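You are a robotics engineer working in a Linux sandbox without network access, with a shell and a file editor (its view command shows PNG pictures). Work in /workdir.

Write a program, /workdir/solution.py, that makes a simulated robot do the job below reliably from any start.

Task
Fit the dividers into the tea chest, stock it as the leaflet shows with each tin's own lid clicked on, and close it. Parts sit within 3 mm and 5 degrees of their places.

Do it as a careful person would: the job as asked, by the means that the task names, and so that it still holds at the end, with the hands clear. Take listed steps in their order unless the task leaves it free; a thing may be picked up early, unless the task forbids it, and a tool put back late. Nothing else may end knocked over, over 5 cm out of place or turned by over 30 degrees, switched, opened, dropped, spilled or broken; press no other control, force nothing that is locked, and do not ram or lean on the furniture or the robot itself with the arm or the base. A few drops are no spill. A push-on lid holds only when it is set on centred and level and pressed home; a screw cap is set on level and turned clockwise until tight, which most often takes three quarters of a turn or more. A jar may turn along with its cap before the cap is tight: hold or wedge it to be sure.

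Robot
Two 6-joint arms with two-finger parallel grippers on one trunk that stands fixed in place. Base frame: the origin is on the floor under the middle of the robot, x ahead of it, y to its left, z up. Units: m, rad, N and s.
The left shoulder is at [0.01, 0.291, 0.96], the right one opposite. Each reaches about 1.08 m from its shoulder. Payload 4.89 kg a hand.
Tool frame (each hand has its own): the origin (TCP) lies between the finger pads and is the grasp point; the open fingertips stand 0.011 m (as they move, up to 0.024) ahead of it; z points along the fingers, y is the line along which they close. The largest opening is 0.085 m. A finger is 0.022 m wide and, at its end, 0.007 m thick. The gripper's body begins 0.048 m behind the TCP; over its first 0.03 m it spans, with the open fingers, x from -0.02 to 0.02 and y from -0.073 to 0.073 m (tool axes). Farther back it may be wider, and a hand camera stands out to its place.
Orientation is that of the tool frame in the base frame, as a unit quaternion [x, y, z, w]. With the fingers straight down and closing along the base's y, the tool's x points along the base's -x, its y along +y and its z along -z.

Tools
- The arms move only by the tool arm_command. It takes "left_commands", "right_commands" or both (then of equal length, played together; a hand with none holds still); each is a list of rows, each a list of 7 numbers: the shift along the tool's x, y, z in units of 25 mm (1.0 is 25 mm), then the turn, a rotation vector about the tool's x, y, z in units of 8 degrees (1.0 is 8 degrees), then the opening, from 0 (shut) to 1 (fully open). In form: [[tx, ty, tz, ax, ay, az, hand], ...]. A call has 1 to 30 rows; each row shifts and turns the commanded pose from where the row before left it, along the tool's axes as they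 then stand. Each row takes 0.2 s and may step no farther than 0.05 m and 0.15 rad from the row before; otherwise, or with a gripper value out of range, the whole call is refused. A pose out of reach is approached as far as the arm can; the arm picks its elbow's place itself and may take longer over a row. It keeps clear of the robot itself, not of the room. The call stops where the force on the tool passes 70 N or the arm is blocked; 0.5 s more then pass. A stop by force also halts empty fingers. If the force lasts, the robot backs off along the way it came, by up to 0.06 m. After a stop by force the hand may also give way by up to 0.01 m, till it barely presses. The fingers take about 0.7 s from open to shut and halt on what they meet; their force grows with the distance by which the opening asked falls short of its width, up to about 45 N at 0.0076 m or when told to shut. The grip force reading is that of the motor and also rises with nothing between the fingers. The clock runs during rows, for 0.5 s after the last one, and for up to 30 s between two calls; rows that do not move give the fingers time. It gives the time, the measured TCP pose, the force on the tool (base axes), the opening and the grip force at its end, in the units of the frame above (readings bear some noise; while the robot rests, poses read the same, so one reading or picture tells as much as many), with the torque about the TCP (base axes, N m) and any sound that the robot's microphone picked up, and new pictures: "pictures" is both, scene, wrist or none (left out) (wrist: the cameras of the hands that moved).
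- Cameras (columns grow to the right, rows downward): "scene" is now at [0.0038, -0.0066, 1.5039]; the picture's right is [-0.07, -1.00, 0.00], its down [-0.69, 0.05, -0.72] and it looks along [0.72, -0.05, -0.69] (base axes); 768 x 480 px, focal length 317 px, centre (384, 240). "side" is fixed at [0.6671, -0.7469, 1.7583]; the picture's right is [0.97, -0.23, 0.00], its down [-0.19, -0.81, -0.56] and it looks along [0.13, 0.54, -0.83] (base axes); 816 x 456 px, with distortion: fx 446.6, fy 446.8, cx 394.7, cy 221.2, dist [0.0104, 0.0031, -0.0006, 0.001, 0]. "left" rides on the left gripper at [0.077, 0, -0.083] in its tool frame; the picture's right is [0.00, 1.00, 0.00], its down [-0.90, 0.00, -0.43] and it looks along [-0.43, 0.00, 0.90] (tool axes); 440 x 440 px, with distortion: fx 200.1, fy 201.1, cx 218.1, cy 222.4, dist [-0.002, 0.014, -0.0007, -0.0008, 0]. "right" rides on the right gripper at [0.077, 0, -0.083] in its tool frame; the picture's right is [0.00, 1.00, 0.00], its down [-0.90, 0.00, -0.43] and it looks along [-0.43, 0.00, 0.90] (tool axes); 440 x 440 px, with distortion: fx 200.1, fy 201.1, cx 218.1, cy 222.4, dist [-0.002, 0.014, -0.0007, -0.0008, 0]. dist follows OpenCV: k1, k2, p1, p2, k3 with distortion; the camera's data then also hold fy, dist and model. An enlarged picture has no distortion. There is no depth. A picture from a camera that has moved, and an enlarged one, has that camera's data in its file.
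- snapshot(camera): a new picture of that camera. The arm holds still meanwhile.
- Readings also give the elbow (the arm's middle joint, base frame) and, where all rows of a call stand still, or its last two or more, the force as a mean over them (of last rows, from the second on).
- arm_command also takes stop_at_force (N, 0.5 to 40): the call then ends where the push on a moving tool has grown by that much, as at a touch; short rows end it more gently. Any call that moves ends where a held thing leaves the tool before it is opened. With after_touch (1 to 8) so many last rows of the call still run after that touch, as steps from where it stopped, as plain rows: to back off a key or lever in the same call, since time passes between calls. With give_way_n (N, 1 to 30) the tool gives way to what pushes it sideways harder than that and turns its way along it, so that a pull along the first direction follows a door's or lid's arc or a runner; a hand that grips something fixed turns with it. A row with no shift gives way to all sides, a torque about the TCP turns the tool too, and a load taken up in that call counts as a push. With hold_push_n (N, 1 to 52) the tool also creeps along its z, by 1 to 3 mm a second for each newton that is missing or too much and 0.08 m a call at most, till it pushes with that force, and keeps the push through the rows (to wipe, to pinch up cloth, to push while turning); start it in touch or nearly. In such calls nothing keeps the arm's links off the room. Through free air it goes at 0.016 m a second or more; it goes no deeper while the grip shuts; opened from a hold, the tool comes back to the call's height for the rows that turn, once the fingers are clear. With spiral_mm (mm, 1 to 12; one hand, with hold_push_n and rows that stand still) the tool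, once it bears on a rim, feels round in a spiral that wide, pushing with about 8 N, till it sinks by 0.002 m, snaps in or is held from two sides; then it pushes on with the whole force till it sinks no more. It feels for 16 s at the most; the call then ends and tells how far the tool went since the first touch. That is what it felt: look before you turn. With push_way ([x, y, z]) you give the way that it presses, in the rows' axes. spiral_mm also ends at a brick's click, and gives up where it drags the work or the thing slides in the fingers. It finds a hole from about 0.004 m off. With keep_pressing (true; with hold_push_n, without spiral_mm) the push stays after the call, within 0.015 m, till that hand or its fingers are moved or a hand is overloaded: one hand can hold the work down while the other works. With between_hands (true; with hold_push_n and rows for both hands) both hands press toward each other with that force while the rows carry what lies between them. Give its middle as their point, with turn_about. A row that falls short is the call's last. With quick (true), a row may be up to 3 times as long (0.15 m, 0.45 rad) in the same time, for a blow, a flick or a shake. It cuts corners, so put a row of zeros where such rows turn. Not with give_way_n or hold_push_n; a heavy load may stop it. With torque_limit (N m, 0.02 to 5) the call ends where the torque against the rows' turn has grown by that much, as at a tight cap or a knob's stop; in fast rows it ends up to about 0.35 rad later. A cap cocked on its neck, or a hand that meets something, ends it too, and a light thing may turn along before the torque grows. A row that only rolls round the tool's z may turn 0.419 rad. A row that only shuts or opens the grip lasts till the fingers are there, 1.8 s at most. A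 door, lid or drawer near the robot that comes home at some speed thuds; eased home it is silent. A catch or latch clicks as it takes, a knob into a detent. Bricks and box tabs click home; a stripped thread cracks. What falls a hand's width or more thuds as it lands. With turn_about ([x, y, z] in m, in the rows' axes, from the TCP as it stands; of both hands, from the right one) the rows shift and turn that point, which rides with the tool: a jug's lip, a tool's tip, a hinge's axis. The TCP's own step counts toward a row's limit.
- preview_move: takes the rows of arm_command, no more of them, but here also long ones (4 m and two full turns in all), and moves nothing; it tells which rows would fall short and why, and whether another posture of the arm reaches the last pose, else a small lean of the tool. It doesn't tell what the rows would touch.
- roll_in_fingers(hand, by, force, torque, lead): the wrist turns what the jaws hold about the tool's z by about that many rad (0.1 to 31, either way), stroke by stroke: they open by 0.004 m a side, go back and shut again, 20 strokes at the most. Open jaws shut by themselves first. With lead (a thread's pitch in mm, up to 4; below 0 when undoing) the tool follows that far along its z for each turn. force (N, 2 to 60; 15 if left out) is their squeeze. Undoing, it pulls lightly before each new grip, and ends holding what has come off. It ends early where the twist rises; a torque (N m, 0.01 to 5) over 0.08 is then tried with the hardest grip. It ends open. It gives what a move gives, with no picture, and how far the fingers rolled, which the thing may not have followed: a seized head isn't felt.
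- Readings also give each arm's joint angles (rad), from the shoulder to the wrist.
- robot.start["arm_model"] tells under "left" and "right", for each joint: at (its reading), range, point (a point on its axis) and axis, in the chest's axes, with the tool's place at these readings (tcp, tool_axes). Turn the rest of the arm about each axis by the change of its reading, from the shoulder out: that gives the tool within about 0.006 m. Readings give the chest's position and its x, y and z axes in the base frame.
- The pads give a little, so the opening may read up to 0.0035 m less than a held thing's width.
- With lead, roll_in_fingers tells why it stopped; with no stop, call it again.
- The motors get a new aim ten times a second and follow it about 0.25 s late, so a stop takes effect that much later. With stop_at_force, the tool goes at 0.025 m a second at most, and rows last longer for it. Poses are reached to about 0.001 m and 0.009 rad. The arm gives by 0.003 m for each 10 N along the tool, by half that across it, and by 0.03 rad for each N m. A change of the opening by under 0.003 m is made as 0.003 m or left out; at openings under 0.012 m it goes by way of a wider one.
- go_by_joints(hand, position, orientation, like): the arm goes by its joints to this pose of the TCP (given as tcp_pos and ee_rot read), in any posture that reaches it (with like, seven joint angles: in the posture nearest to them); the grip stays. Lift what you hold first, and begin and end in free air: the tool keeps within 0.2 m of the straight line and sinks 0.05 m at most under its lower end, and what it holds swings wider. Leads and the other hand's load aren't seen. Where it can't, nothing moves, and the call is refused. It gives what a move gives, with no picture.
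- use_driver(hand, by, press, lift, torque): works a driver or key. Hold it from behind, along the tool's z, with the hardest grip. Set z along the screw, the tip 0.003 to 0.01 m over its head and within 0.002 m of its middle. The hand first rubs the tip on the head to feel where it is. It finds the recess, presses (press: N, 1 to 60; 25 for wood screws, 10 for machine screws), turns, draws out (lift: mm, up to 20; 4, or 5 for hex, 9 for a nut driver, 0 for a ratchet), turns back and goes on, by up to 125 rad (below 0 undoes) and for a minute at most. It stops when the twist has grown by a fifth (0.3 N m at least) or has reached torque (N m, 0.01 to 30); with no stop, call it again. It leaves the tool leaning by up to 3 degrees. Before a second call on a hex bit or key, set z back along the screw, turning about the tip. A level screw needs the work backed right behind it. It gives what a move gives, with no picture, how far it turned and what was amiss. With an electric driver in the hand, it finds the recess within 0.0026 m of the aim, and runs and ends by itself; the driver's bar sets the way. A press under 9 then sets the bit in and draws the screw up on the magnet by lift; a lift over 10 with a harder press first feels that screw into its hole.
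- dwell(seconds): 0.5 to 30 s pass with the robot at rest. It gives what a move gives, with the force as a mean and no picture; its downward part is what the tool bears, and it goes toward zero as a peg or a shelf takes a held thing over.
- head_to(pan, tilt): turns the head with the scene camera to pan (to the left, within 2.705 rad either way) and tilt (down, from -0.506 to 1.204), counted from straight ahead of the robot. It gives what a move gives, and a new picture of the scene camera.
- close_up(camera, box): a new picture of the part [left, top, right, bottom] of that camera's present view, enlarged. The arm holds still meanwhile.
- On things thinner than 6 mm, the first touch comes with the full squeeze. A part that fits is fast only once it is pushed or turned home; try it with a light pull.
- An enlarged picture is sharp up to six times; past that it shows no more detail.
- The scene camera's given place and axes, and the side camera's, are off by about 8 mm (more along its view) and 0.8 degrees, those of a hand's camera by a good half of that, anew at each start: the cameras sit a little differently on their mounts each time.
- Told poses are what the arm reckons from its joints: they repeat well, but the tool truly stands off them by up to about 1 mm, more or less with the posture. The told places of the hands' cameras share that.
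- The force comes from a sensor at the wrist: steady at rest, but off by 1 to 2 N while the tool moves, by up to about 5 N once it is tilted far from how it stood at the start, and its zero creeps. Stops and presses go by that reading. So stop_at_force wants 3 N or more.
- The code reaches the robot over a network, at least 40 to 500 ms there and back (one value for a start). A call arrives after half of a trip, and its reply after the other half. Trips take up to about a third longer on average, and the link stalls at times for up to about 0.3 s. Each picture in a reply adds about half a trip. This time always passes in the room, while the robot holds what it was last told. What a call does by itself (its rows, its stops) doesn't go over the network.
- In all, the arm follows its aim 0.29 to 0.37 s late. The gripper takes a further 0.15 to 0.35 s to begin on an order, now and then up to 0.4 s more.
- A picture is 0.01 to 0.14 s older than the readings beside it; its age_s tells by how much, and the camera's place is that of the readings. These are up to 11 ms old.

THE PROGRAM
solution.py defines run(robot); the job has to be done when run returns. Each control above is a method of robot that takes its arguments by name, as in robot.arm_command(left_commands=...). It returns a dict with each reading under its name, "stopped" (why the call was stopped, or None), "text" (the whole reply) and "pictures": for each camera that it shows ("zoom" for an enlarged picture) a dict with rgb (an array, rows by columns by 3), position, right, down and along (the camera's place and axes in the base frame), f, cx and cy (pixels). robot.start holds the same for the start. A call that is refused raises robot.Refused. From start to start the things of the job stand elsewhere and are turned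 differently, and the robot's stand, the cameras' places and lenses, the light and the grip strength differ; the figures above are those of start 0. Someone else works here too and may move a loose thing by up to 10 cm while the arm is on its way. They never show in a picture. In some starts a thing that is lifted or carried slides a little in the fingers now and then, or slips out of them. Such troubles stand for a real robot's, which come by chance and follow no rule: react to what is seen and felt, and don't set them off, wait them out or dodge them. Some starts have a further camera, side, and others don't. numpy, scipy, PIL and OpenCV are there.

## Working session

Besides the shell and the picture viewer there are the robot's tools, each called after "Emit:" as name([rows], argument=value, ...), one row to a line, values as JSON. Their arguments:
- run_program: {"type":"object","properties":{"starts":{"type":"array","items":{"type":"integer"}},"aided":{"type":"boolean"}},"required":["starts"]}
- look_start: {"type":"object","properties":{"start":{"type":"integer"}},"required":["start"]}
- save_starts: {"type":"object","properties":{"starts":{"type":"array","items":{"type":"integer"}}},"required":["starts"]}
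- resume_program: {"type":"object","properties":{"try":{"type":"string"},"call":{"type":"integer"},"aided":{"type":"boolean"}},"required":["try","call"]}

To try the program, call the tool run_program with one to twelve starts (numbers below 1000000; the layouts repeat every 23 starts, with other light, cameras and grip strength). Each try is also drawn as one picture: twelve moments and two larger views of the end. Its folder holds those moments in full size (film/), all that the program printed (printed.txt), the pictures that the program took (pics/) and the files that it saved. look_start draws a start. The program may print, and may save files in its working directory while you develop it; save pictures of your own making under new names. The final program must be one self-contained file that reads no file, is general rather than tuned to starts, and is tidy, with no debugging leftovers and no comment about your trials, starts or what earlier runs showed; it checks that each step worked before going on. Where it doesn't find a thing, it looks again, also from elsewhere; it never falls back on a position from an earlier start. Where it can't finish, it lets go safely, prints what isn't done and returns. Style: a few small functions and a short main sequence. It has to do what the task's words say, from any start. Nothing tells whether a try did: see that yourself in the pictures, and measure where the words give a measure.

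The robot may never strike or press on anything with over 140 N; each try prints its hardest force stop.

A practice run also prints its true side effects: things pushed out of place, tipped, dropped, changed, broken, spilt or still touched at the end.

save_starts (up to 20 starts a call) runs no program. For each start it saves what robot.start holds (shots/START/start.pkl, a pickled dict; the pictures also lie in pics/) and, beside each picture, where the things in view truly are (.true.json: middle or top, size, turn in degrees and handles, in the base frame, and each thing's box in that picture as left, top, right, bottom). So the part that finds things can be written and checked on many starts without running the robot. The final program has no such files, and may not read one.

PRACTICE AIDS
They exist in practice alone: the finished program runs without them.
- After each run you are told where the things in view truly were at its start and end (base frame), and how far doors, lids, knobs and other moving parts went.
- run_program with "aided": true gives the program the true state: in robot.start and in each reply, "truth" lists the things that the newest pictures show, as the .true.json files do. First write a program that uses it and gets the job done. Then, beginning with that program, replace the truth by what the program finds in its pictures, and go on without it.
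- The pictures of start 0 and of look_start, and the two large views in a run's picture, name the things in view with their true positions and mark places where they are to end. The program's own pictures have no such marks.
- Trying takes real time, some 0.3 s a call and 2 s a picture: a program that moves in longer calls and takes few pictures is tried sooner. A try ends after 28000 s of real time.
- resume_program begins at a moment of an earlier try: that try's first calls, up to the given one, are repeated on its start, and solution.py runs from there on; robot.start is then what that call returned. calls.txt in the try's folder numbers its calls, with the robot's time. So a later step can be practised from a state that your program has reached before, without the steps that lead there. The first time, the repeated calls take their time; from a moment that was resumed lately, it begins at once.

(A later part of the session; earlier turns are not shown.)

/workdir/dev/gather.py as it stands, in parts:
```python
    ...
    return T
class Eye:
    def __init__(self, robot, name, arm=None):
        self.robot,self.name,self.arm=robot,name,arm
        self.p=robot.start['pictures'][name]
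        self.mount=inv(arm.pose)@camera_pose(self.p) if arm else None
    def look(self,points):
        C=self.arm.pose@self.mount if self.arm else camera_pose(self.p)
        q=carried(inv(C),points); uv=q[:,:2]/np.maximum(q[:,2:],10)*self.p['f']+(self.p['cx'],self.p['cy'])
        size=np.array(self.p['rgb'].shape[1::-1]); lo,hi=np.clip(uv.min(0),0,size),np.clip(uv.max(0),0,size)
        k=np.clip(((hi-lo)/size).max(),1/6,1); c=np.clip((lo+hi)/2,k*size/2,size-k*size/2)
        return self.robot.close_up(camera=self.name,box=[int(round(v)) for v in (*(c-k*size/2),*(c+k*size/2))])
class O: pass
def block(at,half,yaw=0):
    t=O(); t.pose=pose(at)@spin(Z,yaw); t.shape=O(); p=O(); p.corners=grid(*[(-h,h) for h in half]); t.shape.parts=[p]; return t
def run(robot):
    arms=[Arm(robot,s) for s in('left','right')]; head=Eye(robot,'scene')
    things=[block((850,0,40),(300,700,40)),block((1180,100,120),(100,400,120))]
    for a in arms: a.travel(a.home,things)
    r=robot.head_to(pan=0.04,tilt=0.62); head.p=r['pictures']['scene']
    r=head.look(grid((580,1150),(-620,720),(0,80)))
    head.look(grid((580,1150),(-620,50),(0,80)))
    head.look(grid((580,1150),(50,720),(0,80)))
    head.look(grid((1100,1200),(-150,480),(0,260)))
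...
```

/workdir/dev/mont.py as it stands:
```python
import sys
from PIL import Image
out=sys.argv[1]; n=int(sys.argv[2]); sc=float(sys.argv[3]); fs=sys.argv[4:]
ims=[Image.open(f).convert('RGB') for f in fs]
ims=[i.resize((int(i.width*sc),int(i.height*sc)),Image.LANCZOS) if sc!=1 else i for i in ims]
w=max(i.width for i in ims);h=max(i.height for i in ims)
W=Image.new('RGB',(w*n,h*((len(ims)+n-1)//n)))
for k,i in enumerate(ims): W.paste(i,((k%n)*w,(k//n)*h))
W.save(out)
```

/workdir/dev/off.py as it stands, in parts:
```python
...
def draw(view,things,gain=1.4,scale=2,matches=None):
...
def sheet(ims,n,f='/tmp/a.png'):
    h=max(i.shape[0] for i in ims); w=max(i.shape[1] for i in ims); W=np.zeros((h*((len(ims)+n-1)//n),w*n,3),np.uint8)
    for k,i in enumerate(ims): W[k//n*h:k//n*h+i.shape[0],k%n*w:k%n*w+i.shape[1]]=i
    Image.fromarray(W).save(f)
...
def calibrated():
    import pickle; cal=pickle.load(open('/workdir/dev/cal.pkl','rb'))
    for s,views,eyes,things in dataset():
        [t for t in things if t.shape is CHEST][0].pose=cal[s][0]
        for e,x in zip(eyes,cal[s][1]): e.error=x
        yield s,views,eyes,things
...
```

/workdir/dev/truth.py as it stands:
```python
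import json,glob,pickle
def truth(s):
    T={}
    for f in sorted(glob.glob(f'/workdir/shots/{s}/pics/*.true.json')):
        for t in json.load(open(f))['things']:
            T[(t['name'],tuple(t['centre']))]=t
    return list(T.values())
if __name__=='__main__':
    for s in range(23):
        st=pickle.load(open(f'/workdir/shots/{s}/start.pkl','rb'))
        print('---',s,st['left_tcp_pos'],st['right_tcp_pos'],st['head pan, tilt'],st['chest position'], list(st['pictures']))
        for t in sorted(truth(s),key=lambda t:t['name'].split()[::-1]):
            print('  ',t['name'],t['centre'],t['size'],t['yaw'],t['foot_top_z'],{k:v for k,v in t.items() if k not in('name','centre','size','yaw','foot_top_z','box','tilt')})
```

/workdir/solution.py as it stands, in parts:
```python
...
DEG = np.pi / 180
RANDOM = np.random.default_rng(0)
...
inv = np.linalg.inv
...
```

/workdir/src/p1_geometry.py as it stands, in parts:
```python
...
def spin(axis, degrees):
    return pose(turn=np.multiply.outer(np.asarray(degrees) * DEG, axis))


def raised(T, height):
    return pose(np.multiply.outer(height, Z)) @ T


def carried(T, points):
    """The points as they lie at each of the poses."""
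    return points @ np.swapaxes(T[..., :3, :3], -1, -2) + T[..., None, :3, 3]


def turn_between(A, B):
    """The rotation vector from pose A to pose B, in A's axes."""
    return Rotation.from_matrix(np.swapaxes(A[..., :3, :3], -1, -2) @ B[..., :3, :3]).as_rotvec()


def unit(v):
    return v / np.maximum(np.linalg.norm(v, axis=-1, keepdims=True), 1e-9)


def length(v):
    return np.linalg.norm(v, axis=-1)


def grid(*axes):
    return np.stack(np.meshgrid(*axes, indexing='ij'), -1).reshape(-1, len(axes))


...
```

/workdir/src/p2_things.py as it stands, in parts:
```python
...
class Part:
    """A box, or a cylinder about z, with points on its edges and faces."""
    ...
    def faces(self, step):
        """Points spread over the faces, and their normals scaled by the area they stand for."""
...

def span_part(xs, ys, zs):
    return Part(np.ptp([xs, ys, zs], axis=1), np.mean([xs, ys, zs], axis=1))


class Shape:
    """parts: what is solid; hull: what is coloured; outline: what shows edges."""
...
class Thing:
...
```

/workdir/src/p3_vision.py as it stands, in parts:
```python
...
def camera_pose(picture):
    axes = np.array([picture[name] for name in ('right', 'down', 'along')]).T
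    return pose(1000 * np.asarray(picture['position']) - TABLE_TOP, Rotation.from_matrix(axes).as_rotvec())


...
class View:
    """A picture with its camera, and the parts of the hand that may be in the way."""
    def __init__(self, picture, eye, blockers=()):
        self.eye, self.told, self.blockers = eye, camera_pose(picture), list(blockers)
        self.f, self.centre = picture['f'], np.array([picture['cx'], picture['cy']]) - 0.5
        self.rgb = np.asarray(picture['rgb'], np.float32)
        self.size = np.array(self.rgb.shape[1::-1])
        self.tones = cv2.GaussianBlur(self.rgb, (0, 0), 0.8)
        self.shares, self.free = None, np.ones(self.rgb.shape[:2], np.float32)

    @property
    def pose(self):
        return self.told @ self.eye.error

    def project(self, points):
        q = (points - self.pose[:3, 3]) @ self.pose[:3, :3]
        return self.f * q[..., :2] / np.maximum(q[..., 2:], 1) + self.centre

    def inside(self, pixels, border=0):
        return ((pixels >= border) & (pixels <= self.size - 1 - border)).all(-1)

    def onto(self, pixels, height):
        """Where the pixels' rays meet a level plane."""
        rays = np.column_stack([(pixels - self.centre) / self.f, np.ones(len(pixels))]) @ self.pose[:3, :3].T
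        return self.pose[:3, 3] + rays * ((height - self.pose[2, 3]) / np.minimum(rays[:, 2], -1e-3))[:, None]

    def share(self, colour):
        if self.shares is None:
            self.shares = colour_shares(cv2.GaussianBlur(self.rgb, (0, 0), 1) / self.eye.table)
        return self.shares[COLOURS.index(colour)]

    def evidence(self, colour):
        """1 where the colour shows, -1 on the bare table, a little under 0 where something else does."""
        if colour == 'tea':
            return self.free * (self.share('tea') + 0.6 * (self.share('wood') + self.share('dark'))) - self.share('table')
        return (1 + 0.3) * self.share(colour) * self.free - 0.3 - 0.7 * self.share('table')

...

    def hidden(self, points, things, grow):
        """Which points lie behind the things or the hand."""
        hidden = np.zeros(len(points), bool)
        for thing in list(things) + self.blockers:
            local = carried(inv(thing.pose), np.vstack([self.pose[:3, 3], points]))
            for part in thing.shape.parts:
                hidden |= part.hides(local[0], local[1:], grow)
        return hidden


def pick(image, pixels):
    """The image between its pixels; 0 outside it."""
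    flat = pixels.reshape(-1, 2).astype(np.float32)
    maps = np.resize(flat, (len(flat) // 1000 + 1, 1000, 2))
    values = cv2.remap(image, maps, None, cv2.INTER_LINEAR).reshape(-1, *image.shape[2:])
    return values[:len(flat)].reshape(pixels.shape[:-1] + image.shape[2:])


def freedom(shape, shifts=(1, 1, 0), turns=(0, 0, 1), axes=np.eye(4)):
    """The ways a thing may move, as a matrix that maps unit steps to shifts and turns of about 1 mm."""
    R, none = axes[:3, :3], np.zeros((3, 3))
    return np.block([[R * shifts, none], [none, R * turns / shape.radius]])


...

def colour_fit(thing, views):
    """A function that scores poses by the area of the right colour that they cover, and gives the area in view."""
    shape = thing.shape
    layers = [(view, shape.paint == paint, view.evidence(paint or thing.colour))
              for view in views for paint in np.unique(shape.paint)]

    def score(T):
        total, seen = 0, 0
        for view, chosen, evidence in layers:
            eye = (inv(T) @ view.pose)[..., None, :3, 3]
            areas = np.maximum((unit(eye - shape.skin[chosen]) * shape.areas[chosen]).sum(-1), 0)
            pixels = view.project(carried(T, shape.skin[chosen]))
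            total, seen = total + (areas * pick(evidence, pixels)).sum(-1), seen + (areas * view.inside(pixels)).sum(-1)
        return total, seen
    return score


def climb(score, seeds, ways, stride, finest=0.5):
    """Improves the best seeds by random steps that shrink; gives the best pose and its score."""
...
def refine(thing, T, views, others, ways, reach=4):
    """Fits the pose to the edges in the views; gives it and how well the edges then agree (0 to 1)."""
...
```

View /tmp/a.png

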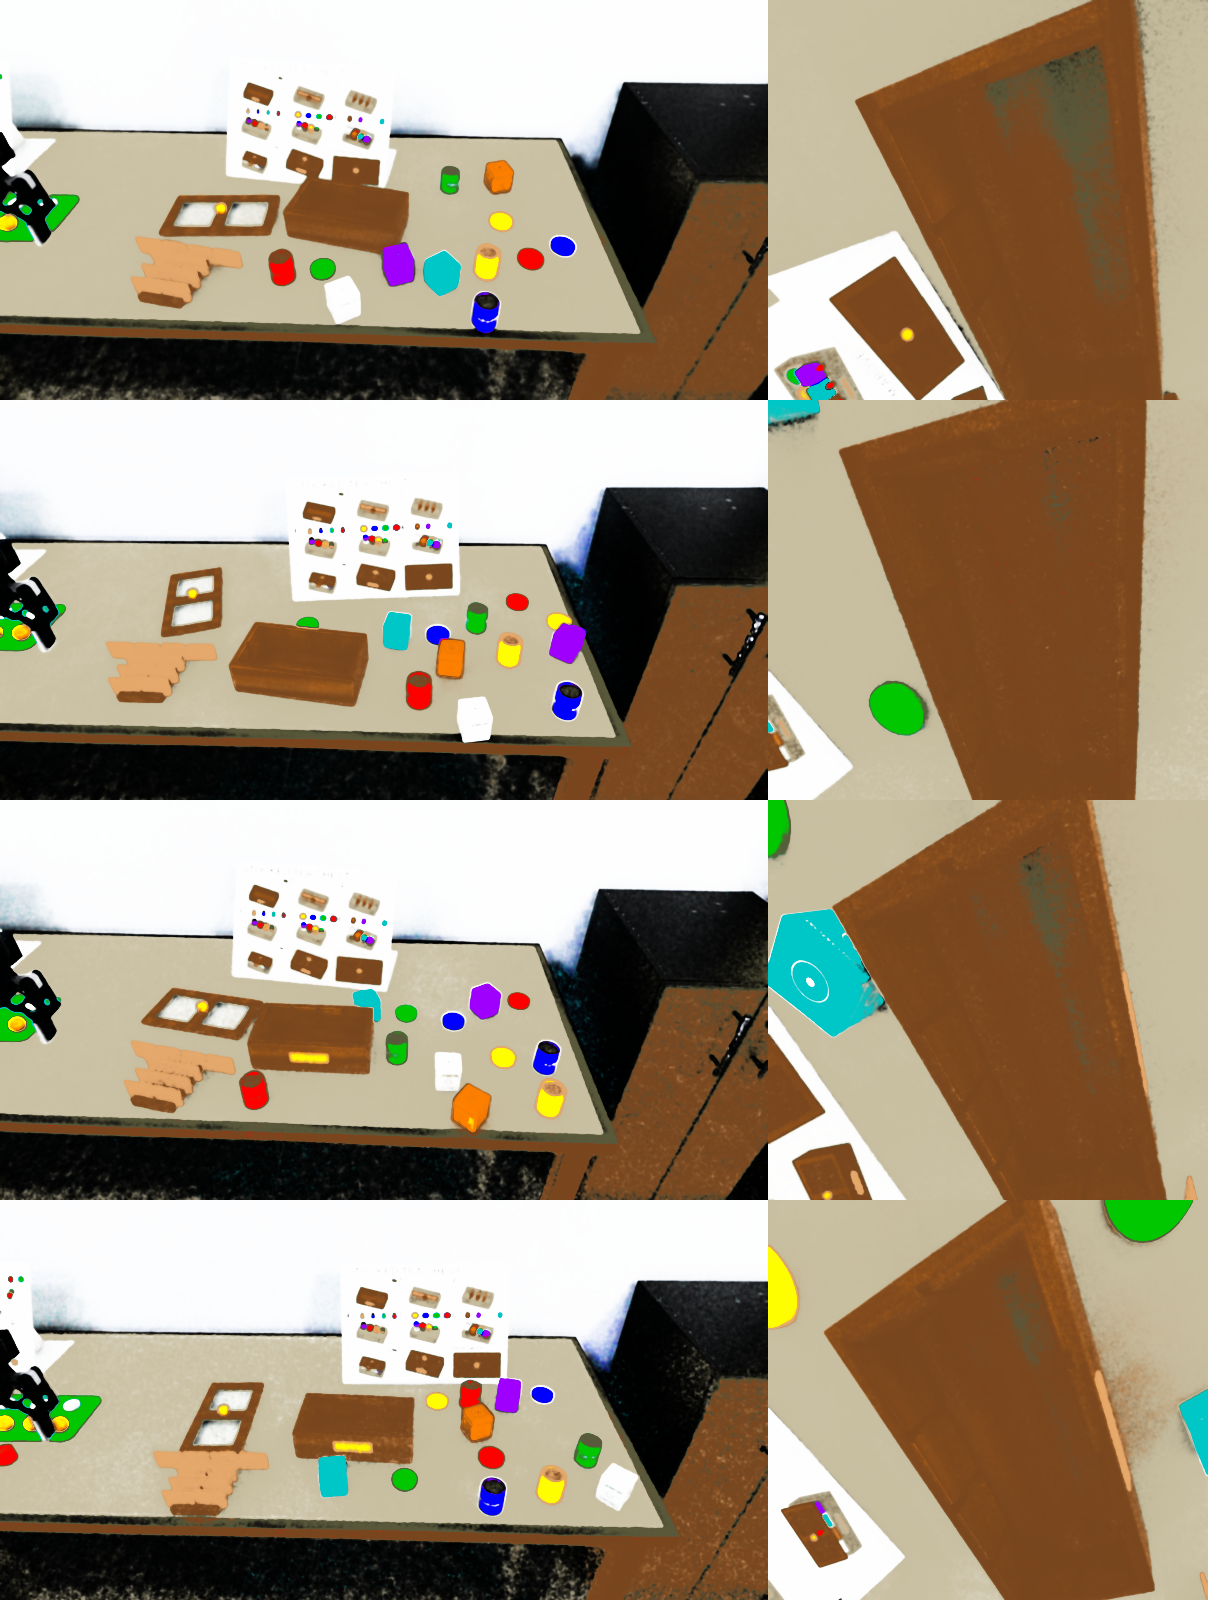

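```bash
cd /workdir && cat >> dev/off.py <<'E'
from PIL import ImageDraw
def rectv(v,T,xr,yr,res,step=10,gain=1.6):
    xs=np.arange(*xr,res); ys=np.arange(yr[1],yr[0],-res); g=grid(ys,xs,[0.])[:,[1,0,2]]
    im=Image.fromarray(np.clip(gain*pick(v.rgb,v.project(carried(T,g))),0,255).astype(np.uint8).reshape(len(ys),len(xs),3)); d=ImageDraw.Draw(im)
    for x in np.arange(np.ceil(xr[0]/step)*step,xr[1],step):
        u=(x-xr[0])/res; d.line([u,0,u,8],fill='cyan'); d.text((u+1,8),'%g'%x,fill='cyan')
        for y in np.arange(np.ceil(yr[0]/step)*step,yr[1],step): d.point((u,(yr[1]-y)/res),fill='cyan')
    for y in np.arange(np.ceil(yr[0]/step)*step,yr[1],step):
        w=(yr[1]-y)/res; d.line([0,w,8,w],fill='cyan'); d.text((9,w-4),'%g'%y,fill='cyan')
    return np.array(im)
E
cat > /tmp/v.py <<'E'
exec(open('/workdir/dev/off.py').read())
ims=[]
for s,views,eyes,things in calibrated():
    if s==28:
        ch=[t for t in things if t.shape is CHEST][0]; ims.append(rectv(views[4],ch.pose@pose(-67*Y)@spin(X,90),(-130,130),(-45,45),.35))
    if s==24:
        co=[t for t in things if t.shape is COVER][0]; co.pose=refine(co,co.pose,[views[2]],[],freedom(COVER))[0]; ims.append(rectv(views[2],co.pose@pose(-3*Z),(-130,130),(-72,72),.35))
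        d=[t for t in things if t.shape is LONG][0]; ims.append(rectv(views[2],raised(d.pose,-10),(-130,130),(-130,40),.35))
    if s==31:
        d=[t for t in things if t.shape is LONG][0]; ims.append(rectv(views[2],raised(d.pose,-10),(-130,130),(-130,40),.35))
sheet(ims,2)
E
python3 /tmp/v.py; python3 dev/mont.py /tmp/b.png 2 1 runs/013_start25/pics/000_side.png runs/013_start25/pics/008_zoom.png
```

```text
(no output)
```

View /tmp/a.png

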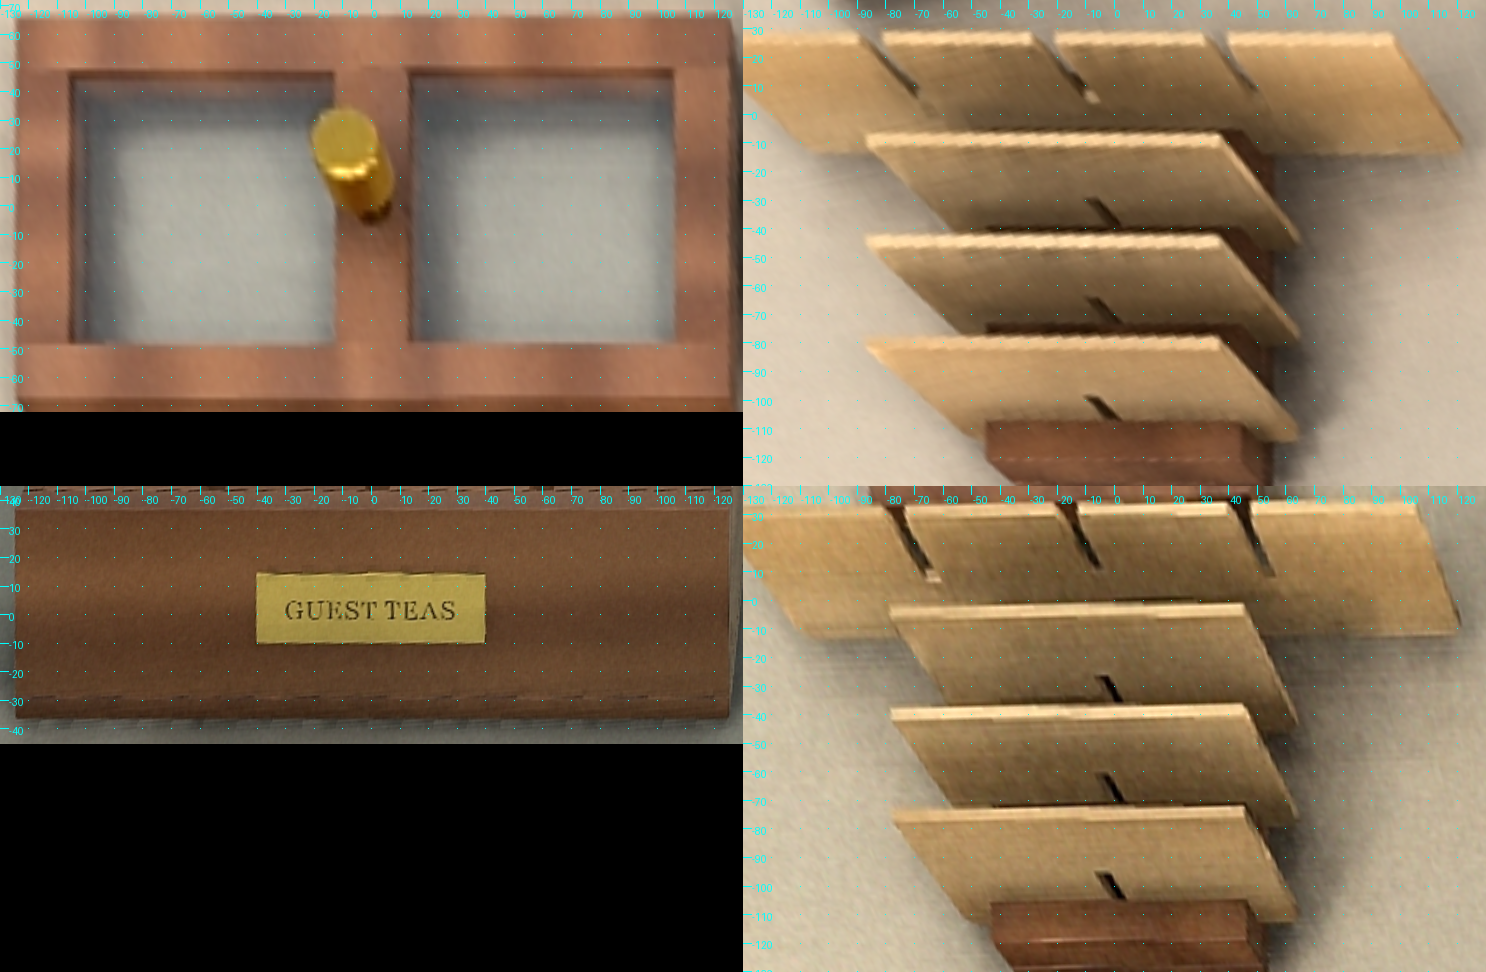

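View /tmp/b.png

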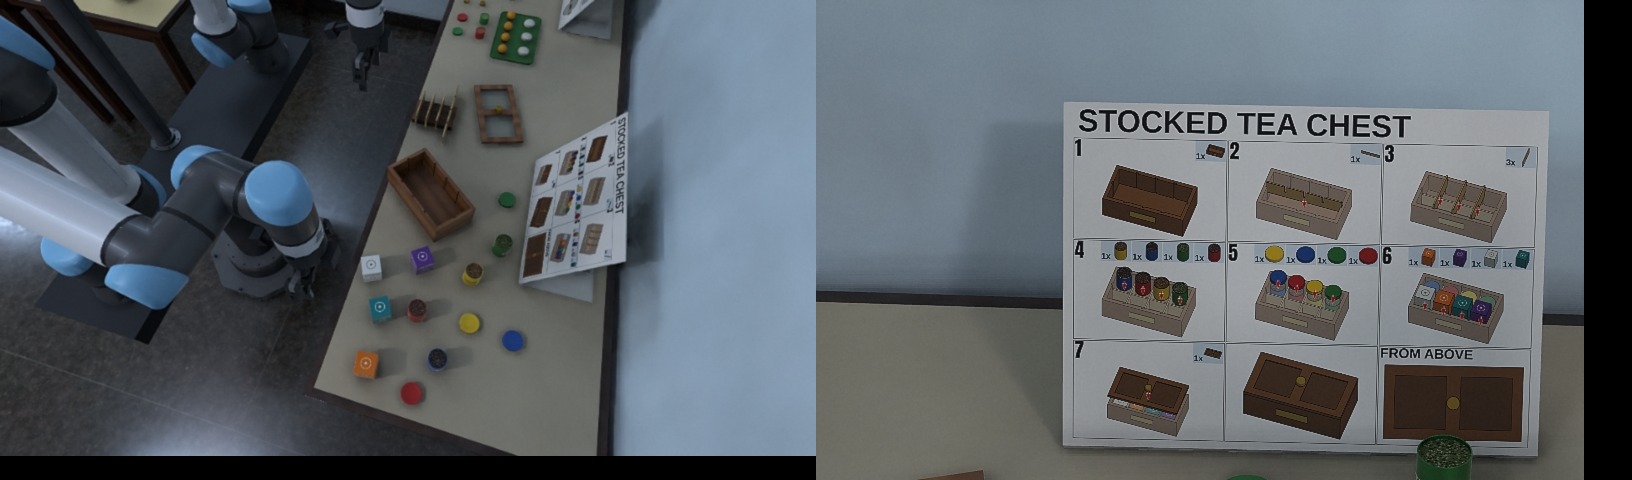

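```bash
cd /workdir && cat > /tmp/v.py <<'E'
exec(open('/workdir/dev/off.py').read())
for s,views,eyes,things in calibrated():
    if s!=25: continue
    v=views[3]; uv=np.array([(247,101),(733,111),(722,456),(246.5,445)])
    def model(x): return pose((x[0],x[1],2))@spin(Z,x[2]-90)@spin(X,x[3])
    def c(x): return carried(model(x),np.array([(-x[4]/2,x[5],0),(x[4]/2,x[5],0),(x[4]/2,0,0),(-x[4]/2,0,0)]))
    r=least_squares(lambda x:(v.project(c(x))-uv).ravel(),[1050,60,0,60,360,270]); print(r.x,r.fun,c(r.x))
    x=r.x
    def mk(x): 
        p=Part((x[4],x[5],.2)); return Thing('l',Shape('l',[p],20),'white',model(x)@pose(x[5]/2*Y))
    t=mk(x); T,q=refine(t,t.pose,[views[3]]+views[5:],things,freedom(t.shape,(1,1,1),(1,1,1)),5); print(q,(T-t.pose)[:3,3],turn_between(t.pose,T)/DEG)
    sheet([rectv(v,t.pose,(-190,190),(-145,145),.3,step=10,gain=1.4)],1)
E
python3 /tmp/v.py
```

```text
[1031.75   81.48    1.29   59.84  423.29  302.17] [ 0.2   0.35  0.36 -0.33 -0.35 -0.1  -0.22  0.09] [[1178.73  296.5   263.27]
 [1188.29 -126.69  263.27]
 [1036.53 -130.12    2.  ]
 [1026.97  293.07    2.  ]]
0.8846099469786162 [ 0.34  0.36 -0.09] [-0.15 -0.07 -0.  ]
```

View /tmp/a.png

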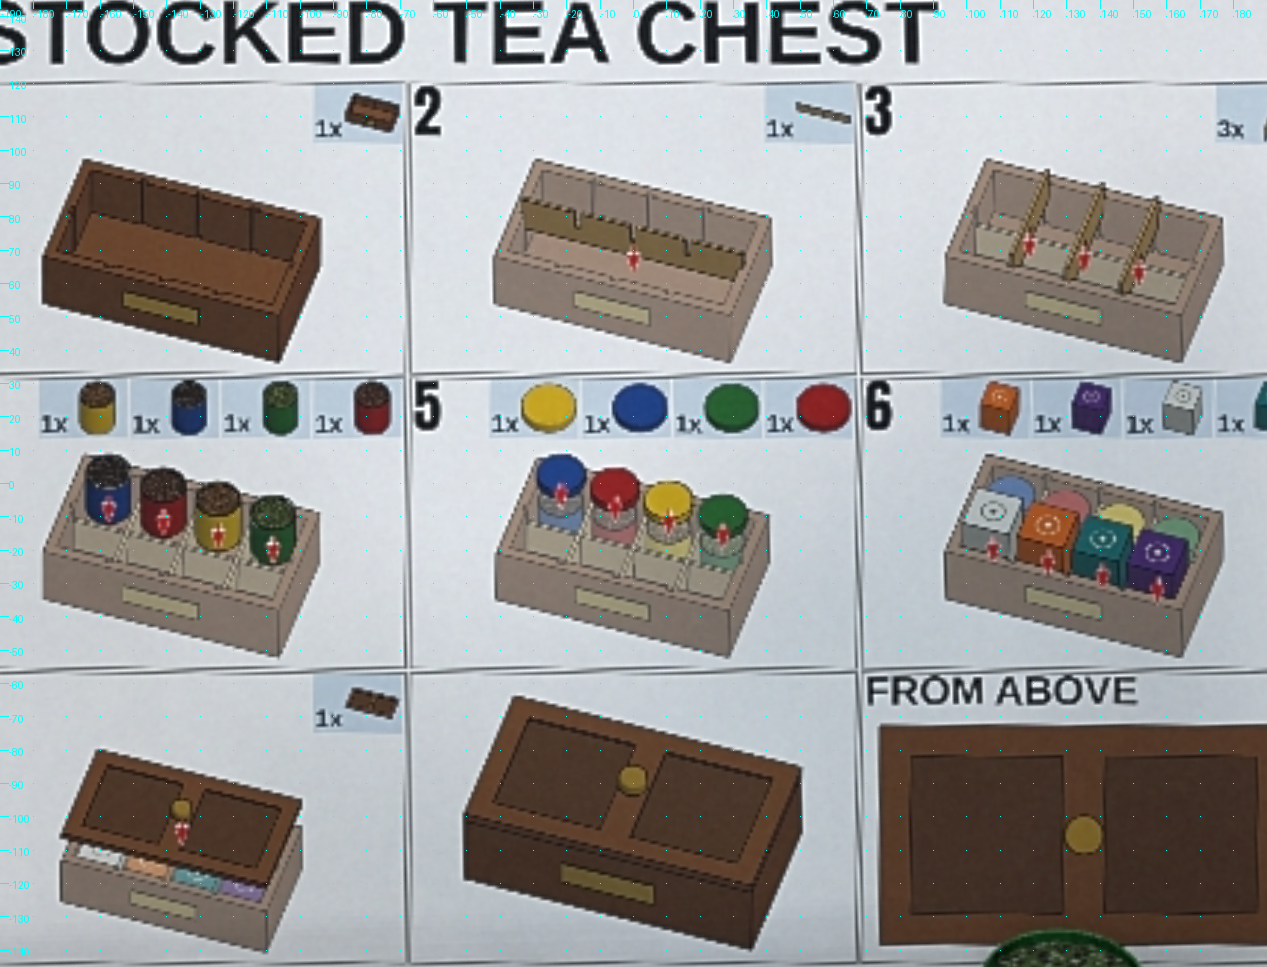

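```bash
cd /workdir
python3 - <<'E'
s=open('src/p2_things.py').read()
a=s.index('def span_part')
s=s[:a]+'''def ring(radius, z):
    return spin(Z, np.arange(0, 360, 15))[:, :3, 0] * radius + z * Z


class Shape:
    """A kind of thing.

    parts are solid, hull is what has its colour and outline what shows edges. paint names the points of the hull
    that have another colour, and shows the parts that could be mistaken for a thing of another colour. twins are
    the turns that change nothing, rests the ways it can lie and flips the turns that only its marks tell apart:
    points on a mark, points beside it and the way they face. jaws tells where fingers can close on it: the turn
    that brings their line to y, the width there, and the ranges of x and z that the pads can touch.
    """

    def __init__(self, parts, step=15, hull=None, outline=None, paint=None, shows=None, twins=(0, 180),
                 rests=(0,), flips=(), marks=None, jaws=()):
        self.parts, self.outline, self.shows = parts, outline or parts, shows or {}
        self.flips, self.marks, self.jaws = flips, marks, jaws
        self.twins, self.rests = spin(Z, twins), spin(X, rests)
        self.corners = np.concatenate([part.corners for part in parts])
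        self.radius = length(self.corners).max()
        self.skin, self.areas = map(np.concatenate, zip(*(part.faces(step) for part in hull or parts)))
        self.paint = paint(self.skin) if paint else np.full(len(self.skin), '')

    def standing(self, T):
        """The poses raised or lowered till the shape touches the table."""
        return raised(T, -carried(T, self.corners)[..., 2].min(-1))


def chest_shape():
    walls = [Part((250, 11, 74), s * 61.5 * Y) for s in (1, -1)] + [Part((11, 112, 74), s * 119.5 * X) for s in (1, -1)]
    label, on_label = Part((84, 4, 28), (0, -67, 2)), grid(np.arange(-32, 33, 8), [-67.5], [-5, 9])
    return Shape([Part((250, 134, 8), -33 * Z)] + walls, 15, [BOX], [BOX, Part((228, 112, 66), 4 * Z)],
                 shows={'yellow': [label], 'tan': [label]}, flips=[spin(Z, 180)],
                 marks=(on_label, on_label + np.outer(np.sign(on_label[:, 2]), 16 * Z), -Y))


def cover_shape():
    slab, knob = Part((250, 134, 10), -8 * Z), Part((24, 24, 12), 11 * Z, round=True)
    frame = [Part((250, 19, 10), (0, y, -8)) for y in (-57.5, 57.5)] + [Part((20, 96, 10), (x, 0, -8)) for x in (-115, 0, 115)]
    cleats = [Part((8, 110, 4), (x, 0, -15)) for x in (-109, 109)]
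    return Shape([slab, knob] + cleats, 9, frame + [knob], [slab, knob], lambda p: np.where(p[:, 2] > 0, 'yellow', ''),
                 {'white': [slab], 'yellow': [knob]}, jaws=[(spin(Z, a), 24, (0, 0), (5, 17)) for a in range(0, 180, 15)])


def leaflet_shape():
    def board(y, height):
        return Part((420, height, 1), (SLANT @ pose(y * Y))[:3, 3], turn=60 * DEG * X)

    def paint(points):
        on_sheet = carried(inv(SLANT), points)[:, None, :2]
        dark = (abs(on_sheet - [(-133, 68), (0, -100), (133, -103)]) < [(36, 20), (42, 24), (58, 32)]).all(2).any(1)
        return np.where(dark, 'wood', '')

    parts = [board(y, 30) for y in range(-135, 136, 30)] + [Part((420, 180, 6), (0, 15, 3))]
    return Shape(parts, 18, [board(0, 300)], [board(0, 300)], paint, {'wood': parts, 'tan': parts})


def divider_shape(span, slots, slot_z):
    on_slot = grid(slots, [-2], slot_z + np.array([-4, 0, 4]))
    return Shape([Part((span, 4, 44))], 8, rests=(0, 90), flips=[spin(X, 180)],
                 marks=(on_slot, on_slot + 9 * X, -Y),
                 jaws=[(pose(), 4, (5 - span / 2, span / 2 - 5), (-22, 22)), (spin(X, 90), 44, (-50, 50), (-2, 2))])


def rack_shape(members):
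    """The rack with the dividers that stand in it."""
    plates = [Part(2 * part.half, at) for part, at in members]
    return Shape([RACK_BASE] + plates, 10, plates or None, plates or None)


BOX, RACK_BASE, SLANT = Part((250, 134, 74)), Part((90, 142, 20), 10 * Z), pose(136 * Z) @ spin(X, 60)
CHEST, COVER, LEAFLET = chest_shape(), cover_shape(), leaflet_shape()
LONG, SHORT = divider_shape(234, [-58, 0, 58], 13), divider_shape(118, [0], -13)
TIN = Shape([Part((46, 46, 56), round=True)], 6, paint=lambda p: np.where(p[:, 2] > 27.9, 'tea', ''),
            twins=range(0, 360, 15), rests=(0, 90, 180), jaws=[(pose(), 46, (0, 0), (-28, 28))])
LID = Shape([Part((52, 52, 11), round=True)], 5, twins=range(0, 360, 15), flips=[spin(X, 180)],
            jaws=[(pose(), 52, (0, 0), (-5.5, 4.5))])
CARTON = Shape([Part((49, 49, 60))], 7, twins=range(0, 360, 90), rests=(0, 90), flips=[spin(X, 180)],
               marks=(ring(12.5, 30), ring(17, 30), Z), jaws=[(pose(), 49, (-24, 24), (-30, 30))])
RACK_SLOTS = [(0, y, 28) for y in (51, 17, -17, -51)]
TIN_COLOURS, CARTON_COLOURS = ('red', 'yellow', 'green', 'blue'), ('white', 'orange', 'teal', 'purple')


@dataclass(eq=False)
class Thing:
    """pose is None till it has been seen; host is what it sits in; seat is its place in the chest's frame."""
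    name: str
    shape: Shape
    colour: str = ''
    pose: np.ndarray = None
    host: 'Thing' = None
    seat: np.ndarray = None

    @property
    def at(self):
        return self.pose[:3, 3]

    @property
    def corners(self):
        return carried(self.pose, self.shape.corners)


'''
open('src/p2_things.py','w').write(s)

s=open('src/p3_vision.py').read()
s=s.replace("        self.shares, self.free = None, np.ones(self.rgb.shape[:2], np.float32)\n","        self.shares = None\n")
a=s.index('    def evidence(self, colour):'); b=s.index('    def hidden(self')
s=s[:a]+'''    def evidence(self, colour, others):
        """1 where the colour shows, -1 on the bare table, a little under 0 where something else does."""
        if colour == 'tea':
            return self.share('tea') + 0.6 * (self.share('wood') + self.share('dark')) - self.share('table') - 0.3
        taken = np.zeros(self.rgb.shape[:2], np.uint8)
        for thing in others:
            for part in thing.shape.parts if thing.colour == colour else thing.shape.shows.get(colour, []):
                pixels = np.clip(self.project(carried(thing.pose, part.corners)), -9999, 9999)
                cv2.fillConvexPoly(taken, cv2.convexHull(pixels.astype(np.int32)), 1)
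        taken = cv2.dilate(taken, np.ones((5, 5)))
        return 1.3 * self.share(colour) * (1 - taken) - 0.3 - 0.7 * self.share('table')

'''+s[b:]
s=s.replace('def colour_fit(thing, views):','def colour_fit(thing, views, others):').replace("view.evidence(paint or thing.colour))","view.evidence(paint or thing.colour, others))")
s=s.replace('''def pick(image''','''class Eye:
    """A camera on the head or on a hand, with its mounting error and the table's colour as it sees it."""

    def __init__(self, robot, name, arm=None):
        self.robot, self.name, self.arm, self.picture = robot, name, arm, robot.start['pictures'][name]
        self.mount = inv(arm.pose) @ camera_pose(self.picture) if arm else None
        self.error, self.table, self.trust = np.eye(4), None, 1 if arm else 0.1

    def look(self, points, blockers=()):
        """A picture enlarged around the points."""
        camera = self.arm.pose @ self.mount if self.arm else camera_pose(self.picture)
        q = carried(inv(camera @ self.error), points)
        size = np.array(self.picture['rgb'].shape[1::-1])
        pixels = q[:, :2] / np.maximum(q[:, 2:], 10) * self.picture['f'] + (self.picture['cx'], self.picture['cy'])
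        low, high = np.clip(pixels.min(0), 0, size), np.clip(pixels.max(0), 0, size)
        half = np.clip(((high - low) / size).max(), 1 / 6, 1) * size / 2
        middle = np.clip((low + high) / 2, half, size - half)
        reply = self.robot.close_up(camera=self.name, box=[round(v) for v in (*(middle - half), *(middle + half))])
        return View(reply['pictures']['zoom'], self, blockers)


def pick(image''')
s+='''def search(thing, views, others, allowed, rests):
    """The pose on the table that fits the thing's colour best, and the share of its outline that this fills."""
    fit, shape, seeds = colour_fit(thing, views, others), thing.shape, []
    for view in views:
        pixels = np.argwhere(view.evidence(thing.colour, others) > 0.4)[:, ::-1]
        for rest in shape.standing(rests) if len(pixels) > 10 else []:
            places = view.onto(RANDOM.choice(pixels, 6000), (rest @ pose(shape.skin.mean(0)))[2, 3]) * (1, 1, 0)
            places = places[allowed(places)][:1500 // len(views)]
            seeds += list(pose(places) @ spin(Z, RANDOM.uniform(0, 360, len(places))) @ rest)
    if not seeds:
        return None, 0
    T, score = climb(lambda U: fit(U)[0] - 1e6 * ~allowed(U[..., :3, 3]), np.array(seeds), freedom(shape), 4 + shape.radius / 8)
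    return T, score / max(fit(T)[1], 1)


def mark_votes(thing, T, views, others):
    """For the pose and for its flips: how clearly the marks show where they then would be; 0 where out of sight."""
    (on, beside, facing), votes = thing.shape.marks, []
    for U in [T] + [T @ flip for flip in thing.shape.flips]:
        vote = 0
        for view in views:
            spots = carried(U, np.stack([on, beside]))
            pixels, sight = view.project(spots), view.pose[:3, 3] - U[:3, 3]
            slant = unit(view.pose[:3, 3] - spots[0]) @ U[:3, :3] @ facing
            seen = (slant > 0.2) & view.inside(pixels, 2).all(0) & ~view.hidden(spots[0], others, 2) & ~view.hidden(spots[1], others, 2)
            if seen.sum() >= len(on) / 3:
                a, b = pick(view.tones, pixels[:, seen])
                contrast = np.median(length(a - b) / (25 + (a + b).mean(1) / 2))
                vote += np.tanh(contrast / 0.3 - 1) * slant[seen].sum() / len(on) * min(1, view.f / length(sight))
        votes.append(vote)
    return np.array(votes)


'''
open('src/p3_vision.py','w').write(s)
E
cat > /tmp/v.py <<'E'
exec(open('/workdir/dev/off.py').read())
ims=[]
for s,views,eyes,truths in calibrated():
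    vs=views[1:3]; t0=time.time()
    area=lambda p:(p[...,0]>570)&(p[...,0]<1220)&(p[...,1]>-600)&(p[...,1]<680)
    things=[Thing('tea chest',CHEST,'wood'),Thing('leaflet',LEAFLET,'white'),Thing('tea chest lid',COVER,'wood'),Thing('rack',rack_shape(list(zip([LONG.parts[0]]+3*[SHORT.parts[0]],RACK_SLOTS))),'tan')]+[Thing(c+' tea bag carton',CARTON,c) for c in CARTON_COLOURS]+[Thing(c+' tea tin',TIN,c) for c in TIN_COLOURS]+[Thing(c+' tin lid',LID,c) for c in TIN_COLOURS]
    out=[]
    for t in things:
        others=[o for o in things if o.pose is not None]; V=views[:1]
        T,f=search(t,V,others,area,t.shape.rests if t.shape is not LEAFLET else t.shape.rests[:1])
        if T is None: out.append(t.name+' NONE'); continue
        T1,q=refine(t,T,V,others,freedom(t.shape),5); t.pose=T1
        tr=[x for x in truths if x.name==t.name or (t.name=='rack' and x.shape is LONG)]
        e=[length(((U@pose(RACK_SLOTS[0]) if t.name=='rack' else U)[:3,3]-tr[0].at)) if tr else -1 for U in (T,T1)]
        out.append('%s:%.2f/%.2f/%.0f/%.1f%s'%(t.name[:2]+t.name[-2:],f,q,*e,'' if T[2,2]>.9 else 'TILT'))
    ch=things[0]; T=[x for x in truths if x.shape is CHEST][0].pose
    print(s,'%.0fs'%(time.time()-t0),*out,mark_votes(ch,T,views[4:],things[1:]))
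    if s in(26,28,31,46): ims.append(draw(views[0],things,scale=2)[100:700,100:1400])
sheet(ims[:3],1)
E
python3 /tmp/v.py
```

```text
24 5s test:0.91/0.64/4/0.2 leet:0.67/0.74/-1/-1.0 teid:0.81/0.05/1049/1048.4 rack:0.91/0.56/2/2.0 whon:0.97/0.75/2/1.3 oron:0.80/0.43/16/12.4TILT teon:1.00/0.57/3/0.8 puon:0.99/0.67/4/0.4 rein:0.62/0.53/1/1.9 yein:0.48/0.45/2/4.6TILT grin:0.52/0.52/2/2.7 blin:0.54/0.28/30/31.1TILT reid:0.89/0.48/3/3.8 yeid:0.85/0.47/-1/-1.0 grid:0.81/0.49/0/0.9 blid:0.87/0.47/-1/-1.0 [ 0.   -0.22]
25 5s test:0.91/0.68/2/0.3 leet:0.69/0.73/-1/-1.0 teid:0.74/0.72/3/3.6 rack:0.91/0.61/3/2.2 whon:0.97/0.75/5/2.1 oron:0.81/0.75/6/2.5 teon:1.00/0.70/3/1.5 puon:1.00/0.72/3/0.5 rein:0.62/0.57/3/4.3 yein:0.56/0.50/8/9.2TILT grin:0.66/0.48/3/2.6 blin:0.61/0.59/6/5.4 reid:0.91/0.47/3/3.5 yeid:0.84/0.48/-1/-1.0 grid:0.83/0.55/1/2.0 blid:0.86/0.50/-1/-1.0 [ 0.   -0.04]
26 5s test:0.90/0.70/2/0.1 leet:0.70/0.78/-1/-1.0 teid:0.84/0.05/1131/1126.4 rack:0.92/0.52/1/0.8 whon:0.97/0.61/9/9.2TILT oron:0.90/0.81/9/9.0TILT teon:0.98/0.63/3/0.1 puon:0.96/0.72/4/3.1 rein:0.62/0.57/4/3.1 yein:0.53/0.50/3/4.7TILT grin:0.72/0.45/4/4.5 blin:0.59/0.53/5/5.0 reid:0.91/0.52/3/4.2 yeid:0.57/0.66/-1/-1.0 grid:0.34/0.81/0/4.0 blid:0.78/0.53/-1/-1.0 [ 0.   -0.14]
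27 5s test:0.87/0.71/1/0.3 leet:0.70/0.79/-1/-1.0 teid:0.58/0.10/1078/1071.3 rack:0.92/0.59/2/1.4 whon:0.96/0.70/2/3.5 oron:0.79/0.75/0/3.2 teon:1.00/0.71/2/3.1 puon:0.99/0.69/3/4.3 rein:0.66/0.66/4/3.9 yein:0.55/0.52/6/5.8TILT grin:0.71/0.55/3/3.6 blin:0.63/0.62/5/3.9TILT reid:0.90/0.52/4/2.4 yeid:0.92/0.46/-1/-1.0 grid:0.88/0.53/2/1.7 blid:0.89/0.50/-1/-1.0 [0.62 0.  ]
28 5s test:0.85/0.69/5/0.3 leet:0.63/0.18/-1/-1.0 teid:0.77/0.08/1065/1058.5 rack:0.88/0.64/1/1.0 whon:0.97/0.25/642/631.7TILT oron:0.90/0.72/1/2.5 teon:0.56/0.64/15/9.2TILT puon:0.99/0.75/2/1.7 rein:0.62/0.55/4/1.9 yein:0.50/0.51/3/1.8TILT grin:0.65/0.51/1/0.3 blin:0.60/0.62/2/2.1 reid:0.89/0.53/2/3.6 yeid:0.86/0.48/-1/-1.0 grid:0.87/0.54/1/1.4 blid:0.90/0.58/-1/-1.0 [0.62 0.  ]
29 5s test:0.87/0.67/2/0.1 leet:0.70/0.69/-1/-1.0 teid:0.79/0.07/1082/1088.7 rack:0.92/0.51/3/0.4 whon:0.97/0.59/4/3.0 oron:0.86/0.74/11/9.4TILT teon:0.98/0.57/4/1.8 puon:0.98/0.77/7/7.3TILT rein:0.61/0.59/4/2.3 yein:0.49/0.43/4/4.2TILT grin:0.62/0.62/3/3.0 blin:0.59/0.56/4/4.7 reid:0.86/0.44/3/5.6 yeid:0.83/0.46/-1/-1.0 grid:0.58/0.56/3/4.3 blid:0.88/0.45/-1/-1.0 [ 0.   -0.14]
30 5s test:0.93/0.42/28/30.4 leet:0.69/0.76/-1/-1.0 teid:0.71/0.14/1034/1040.3 rack:0.91/0.57/1/1.3 whon:0.90/0.13/676/686.5 oron:0.65/0.50/13/8.7TILT teon:0.99/0.63/2/1.5 puon:0.98/0.65/3/1.8 rein:0.63/0.62/2/3.3 yein:0.52/0.46/1/2.1TILT grin:0.59/0.53/2/0.7 blin:0.55/0.50/2/1.7 reid:0.88/0.49/2/3.0 yeid:0.84/0.46/-1/-1.0 grid:-0.05/0.49/1/3.7 blid:0.89/0.51/-1/-1.0 [0 0]
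31 5s test:0.84/0.68/2/0.3 leet:0.70/0.79/-1/-1.0 teid:0.78/0.10/1051/1050.8 rack:0.92/0.62/1/0.7 whon:0.94/0.72/4/1.7 oron:0.73/0.49/12/10.2TILT teon:0.99/0.78/1/1.1 puon:0.98/0.80/2/1.4 rein:0.63/0.53/9/3.5 yein:0.49/0.50/1/3.3TILT grin:0.63/0.59/3/2.7 blin:0.57/0.59/3/3.5 reid:0.92/0.54/1/2.3 yeid:0.81/0.51/-1/-1.0 grid:0.81/0.47/1/1.9 blid:0.89/0.53/-1/-1.0 [0.59 0.  ]
32 5s test:0.87/0.69/2/0.2 leet:0.67/0.79/-1/-1.0 teid:0.63/0.08/1089/1082.0 rack:0.92/0.67/2/1.8 whon:0.68/0.20/479/482.5 oron:0.87/0.66/13/10.2TILT teon:0.98/0.73/3/0.2 puon:0.98/0.74/2/0.8 rein:0.68/0.57/3/3.5 yein:0.57/0.59/9/9.6TILT grin:0.72/0.54/3/1.4 blin:0.61/0.66/3/6.1TILT reid:0.91/0.50/1/2.8 yeid:0.68/0.58/-1/-1.0 grid:0.85/0.53/2/3.3 blid:0.91/0.55/-1/-1.0 [0.66 0.  ]
33 5s test:0.87/0.70/2/0.3 leet:0.66/0.78/-1/-1.0 teid:0.78/0.12/1032/1021.9 rack:0.90/0.64/1/0.8 whon:0.91/0.19/857/850.6 oron:0.81/0.80/4/3.5 teon:0.99/0.75/3/2.1 puon:0.99/0.74/4/3.7 rein:0.66/0.63/4/4.2 yein:0.54/0.55/3/2.4TILT grin:0.71/0.64/2/3.3 blin:0.57/0.56/1/1.1 reid:0.91/0.53/3/4.2 yeid:0.83/0.51/-1/-1.0 grid:0.84/0.54/1/1.0 blid:0.91/0.55/-1/-1.0 [0.56 0.  ]
34 5s test:0.88/0.61/3/0.2 leet:0.70/0.80/-1/-1.0 teid:0.71/0.64/1/0.6 rack:0.93/0.65/1/0.8 whon:0.88/0.18/601/612.6 oron:0.75/0.77/5/3.8 teon:0.99/0.71/1/2.4 puon:0.98/0.79/2/3.4 rein:0.67/0.60/2/1.8 yein:0.50/0.46/3/3.2TILT grin:0.69/0.59/4/3.3 blin:0.52/0.55/4/2.7 reid:0.91/0.47/3/1.0 yeid:0.90/0.49/-1/-1.0 grid:0.15/0.76/1/3.1 blid:0.89/0.53/-1/-1.0 [0.11 0.  ]
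46 5s test:0.93/0.62/4/0.4 leet:0.69/0.76/-1/-1.0 teid:0.74/0.72/2/1.5 rack:0.88/0.59/1/0.6 whon:0.95/0.71/4/0.7 oron:0.77/0.74/6/2.5 teon:0.99/0.72/4/0.7 puon:0.97/0.80/2/0.7 rein:0.38/0.66/6/9.2TILT yein:0.51/0.43/3/4.0 grin:0.73/0.41/988/988.5TILT blin:0.66/0.69/6/6.4TILT reid:0.87/0.52/3/4.5 yeid:0.84/0.47/-1/-1.0 grid:0.81/0.50/0/1.7 blid:0.87/0.53/-1/-1.0 [0 0]
```

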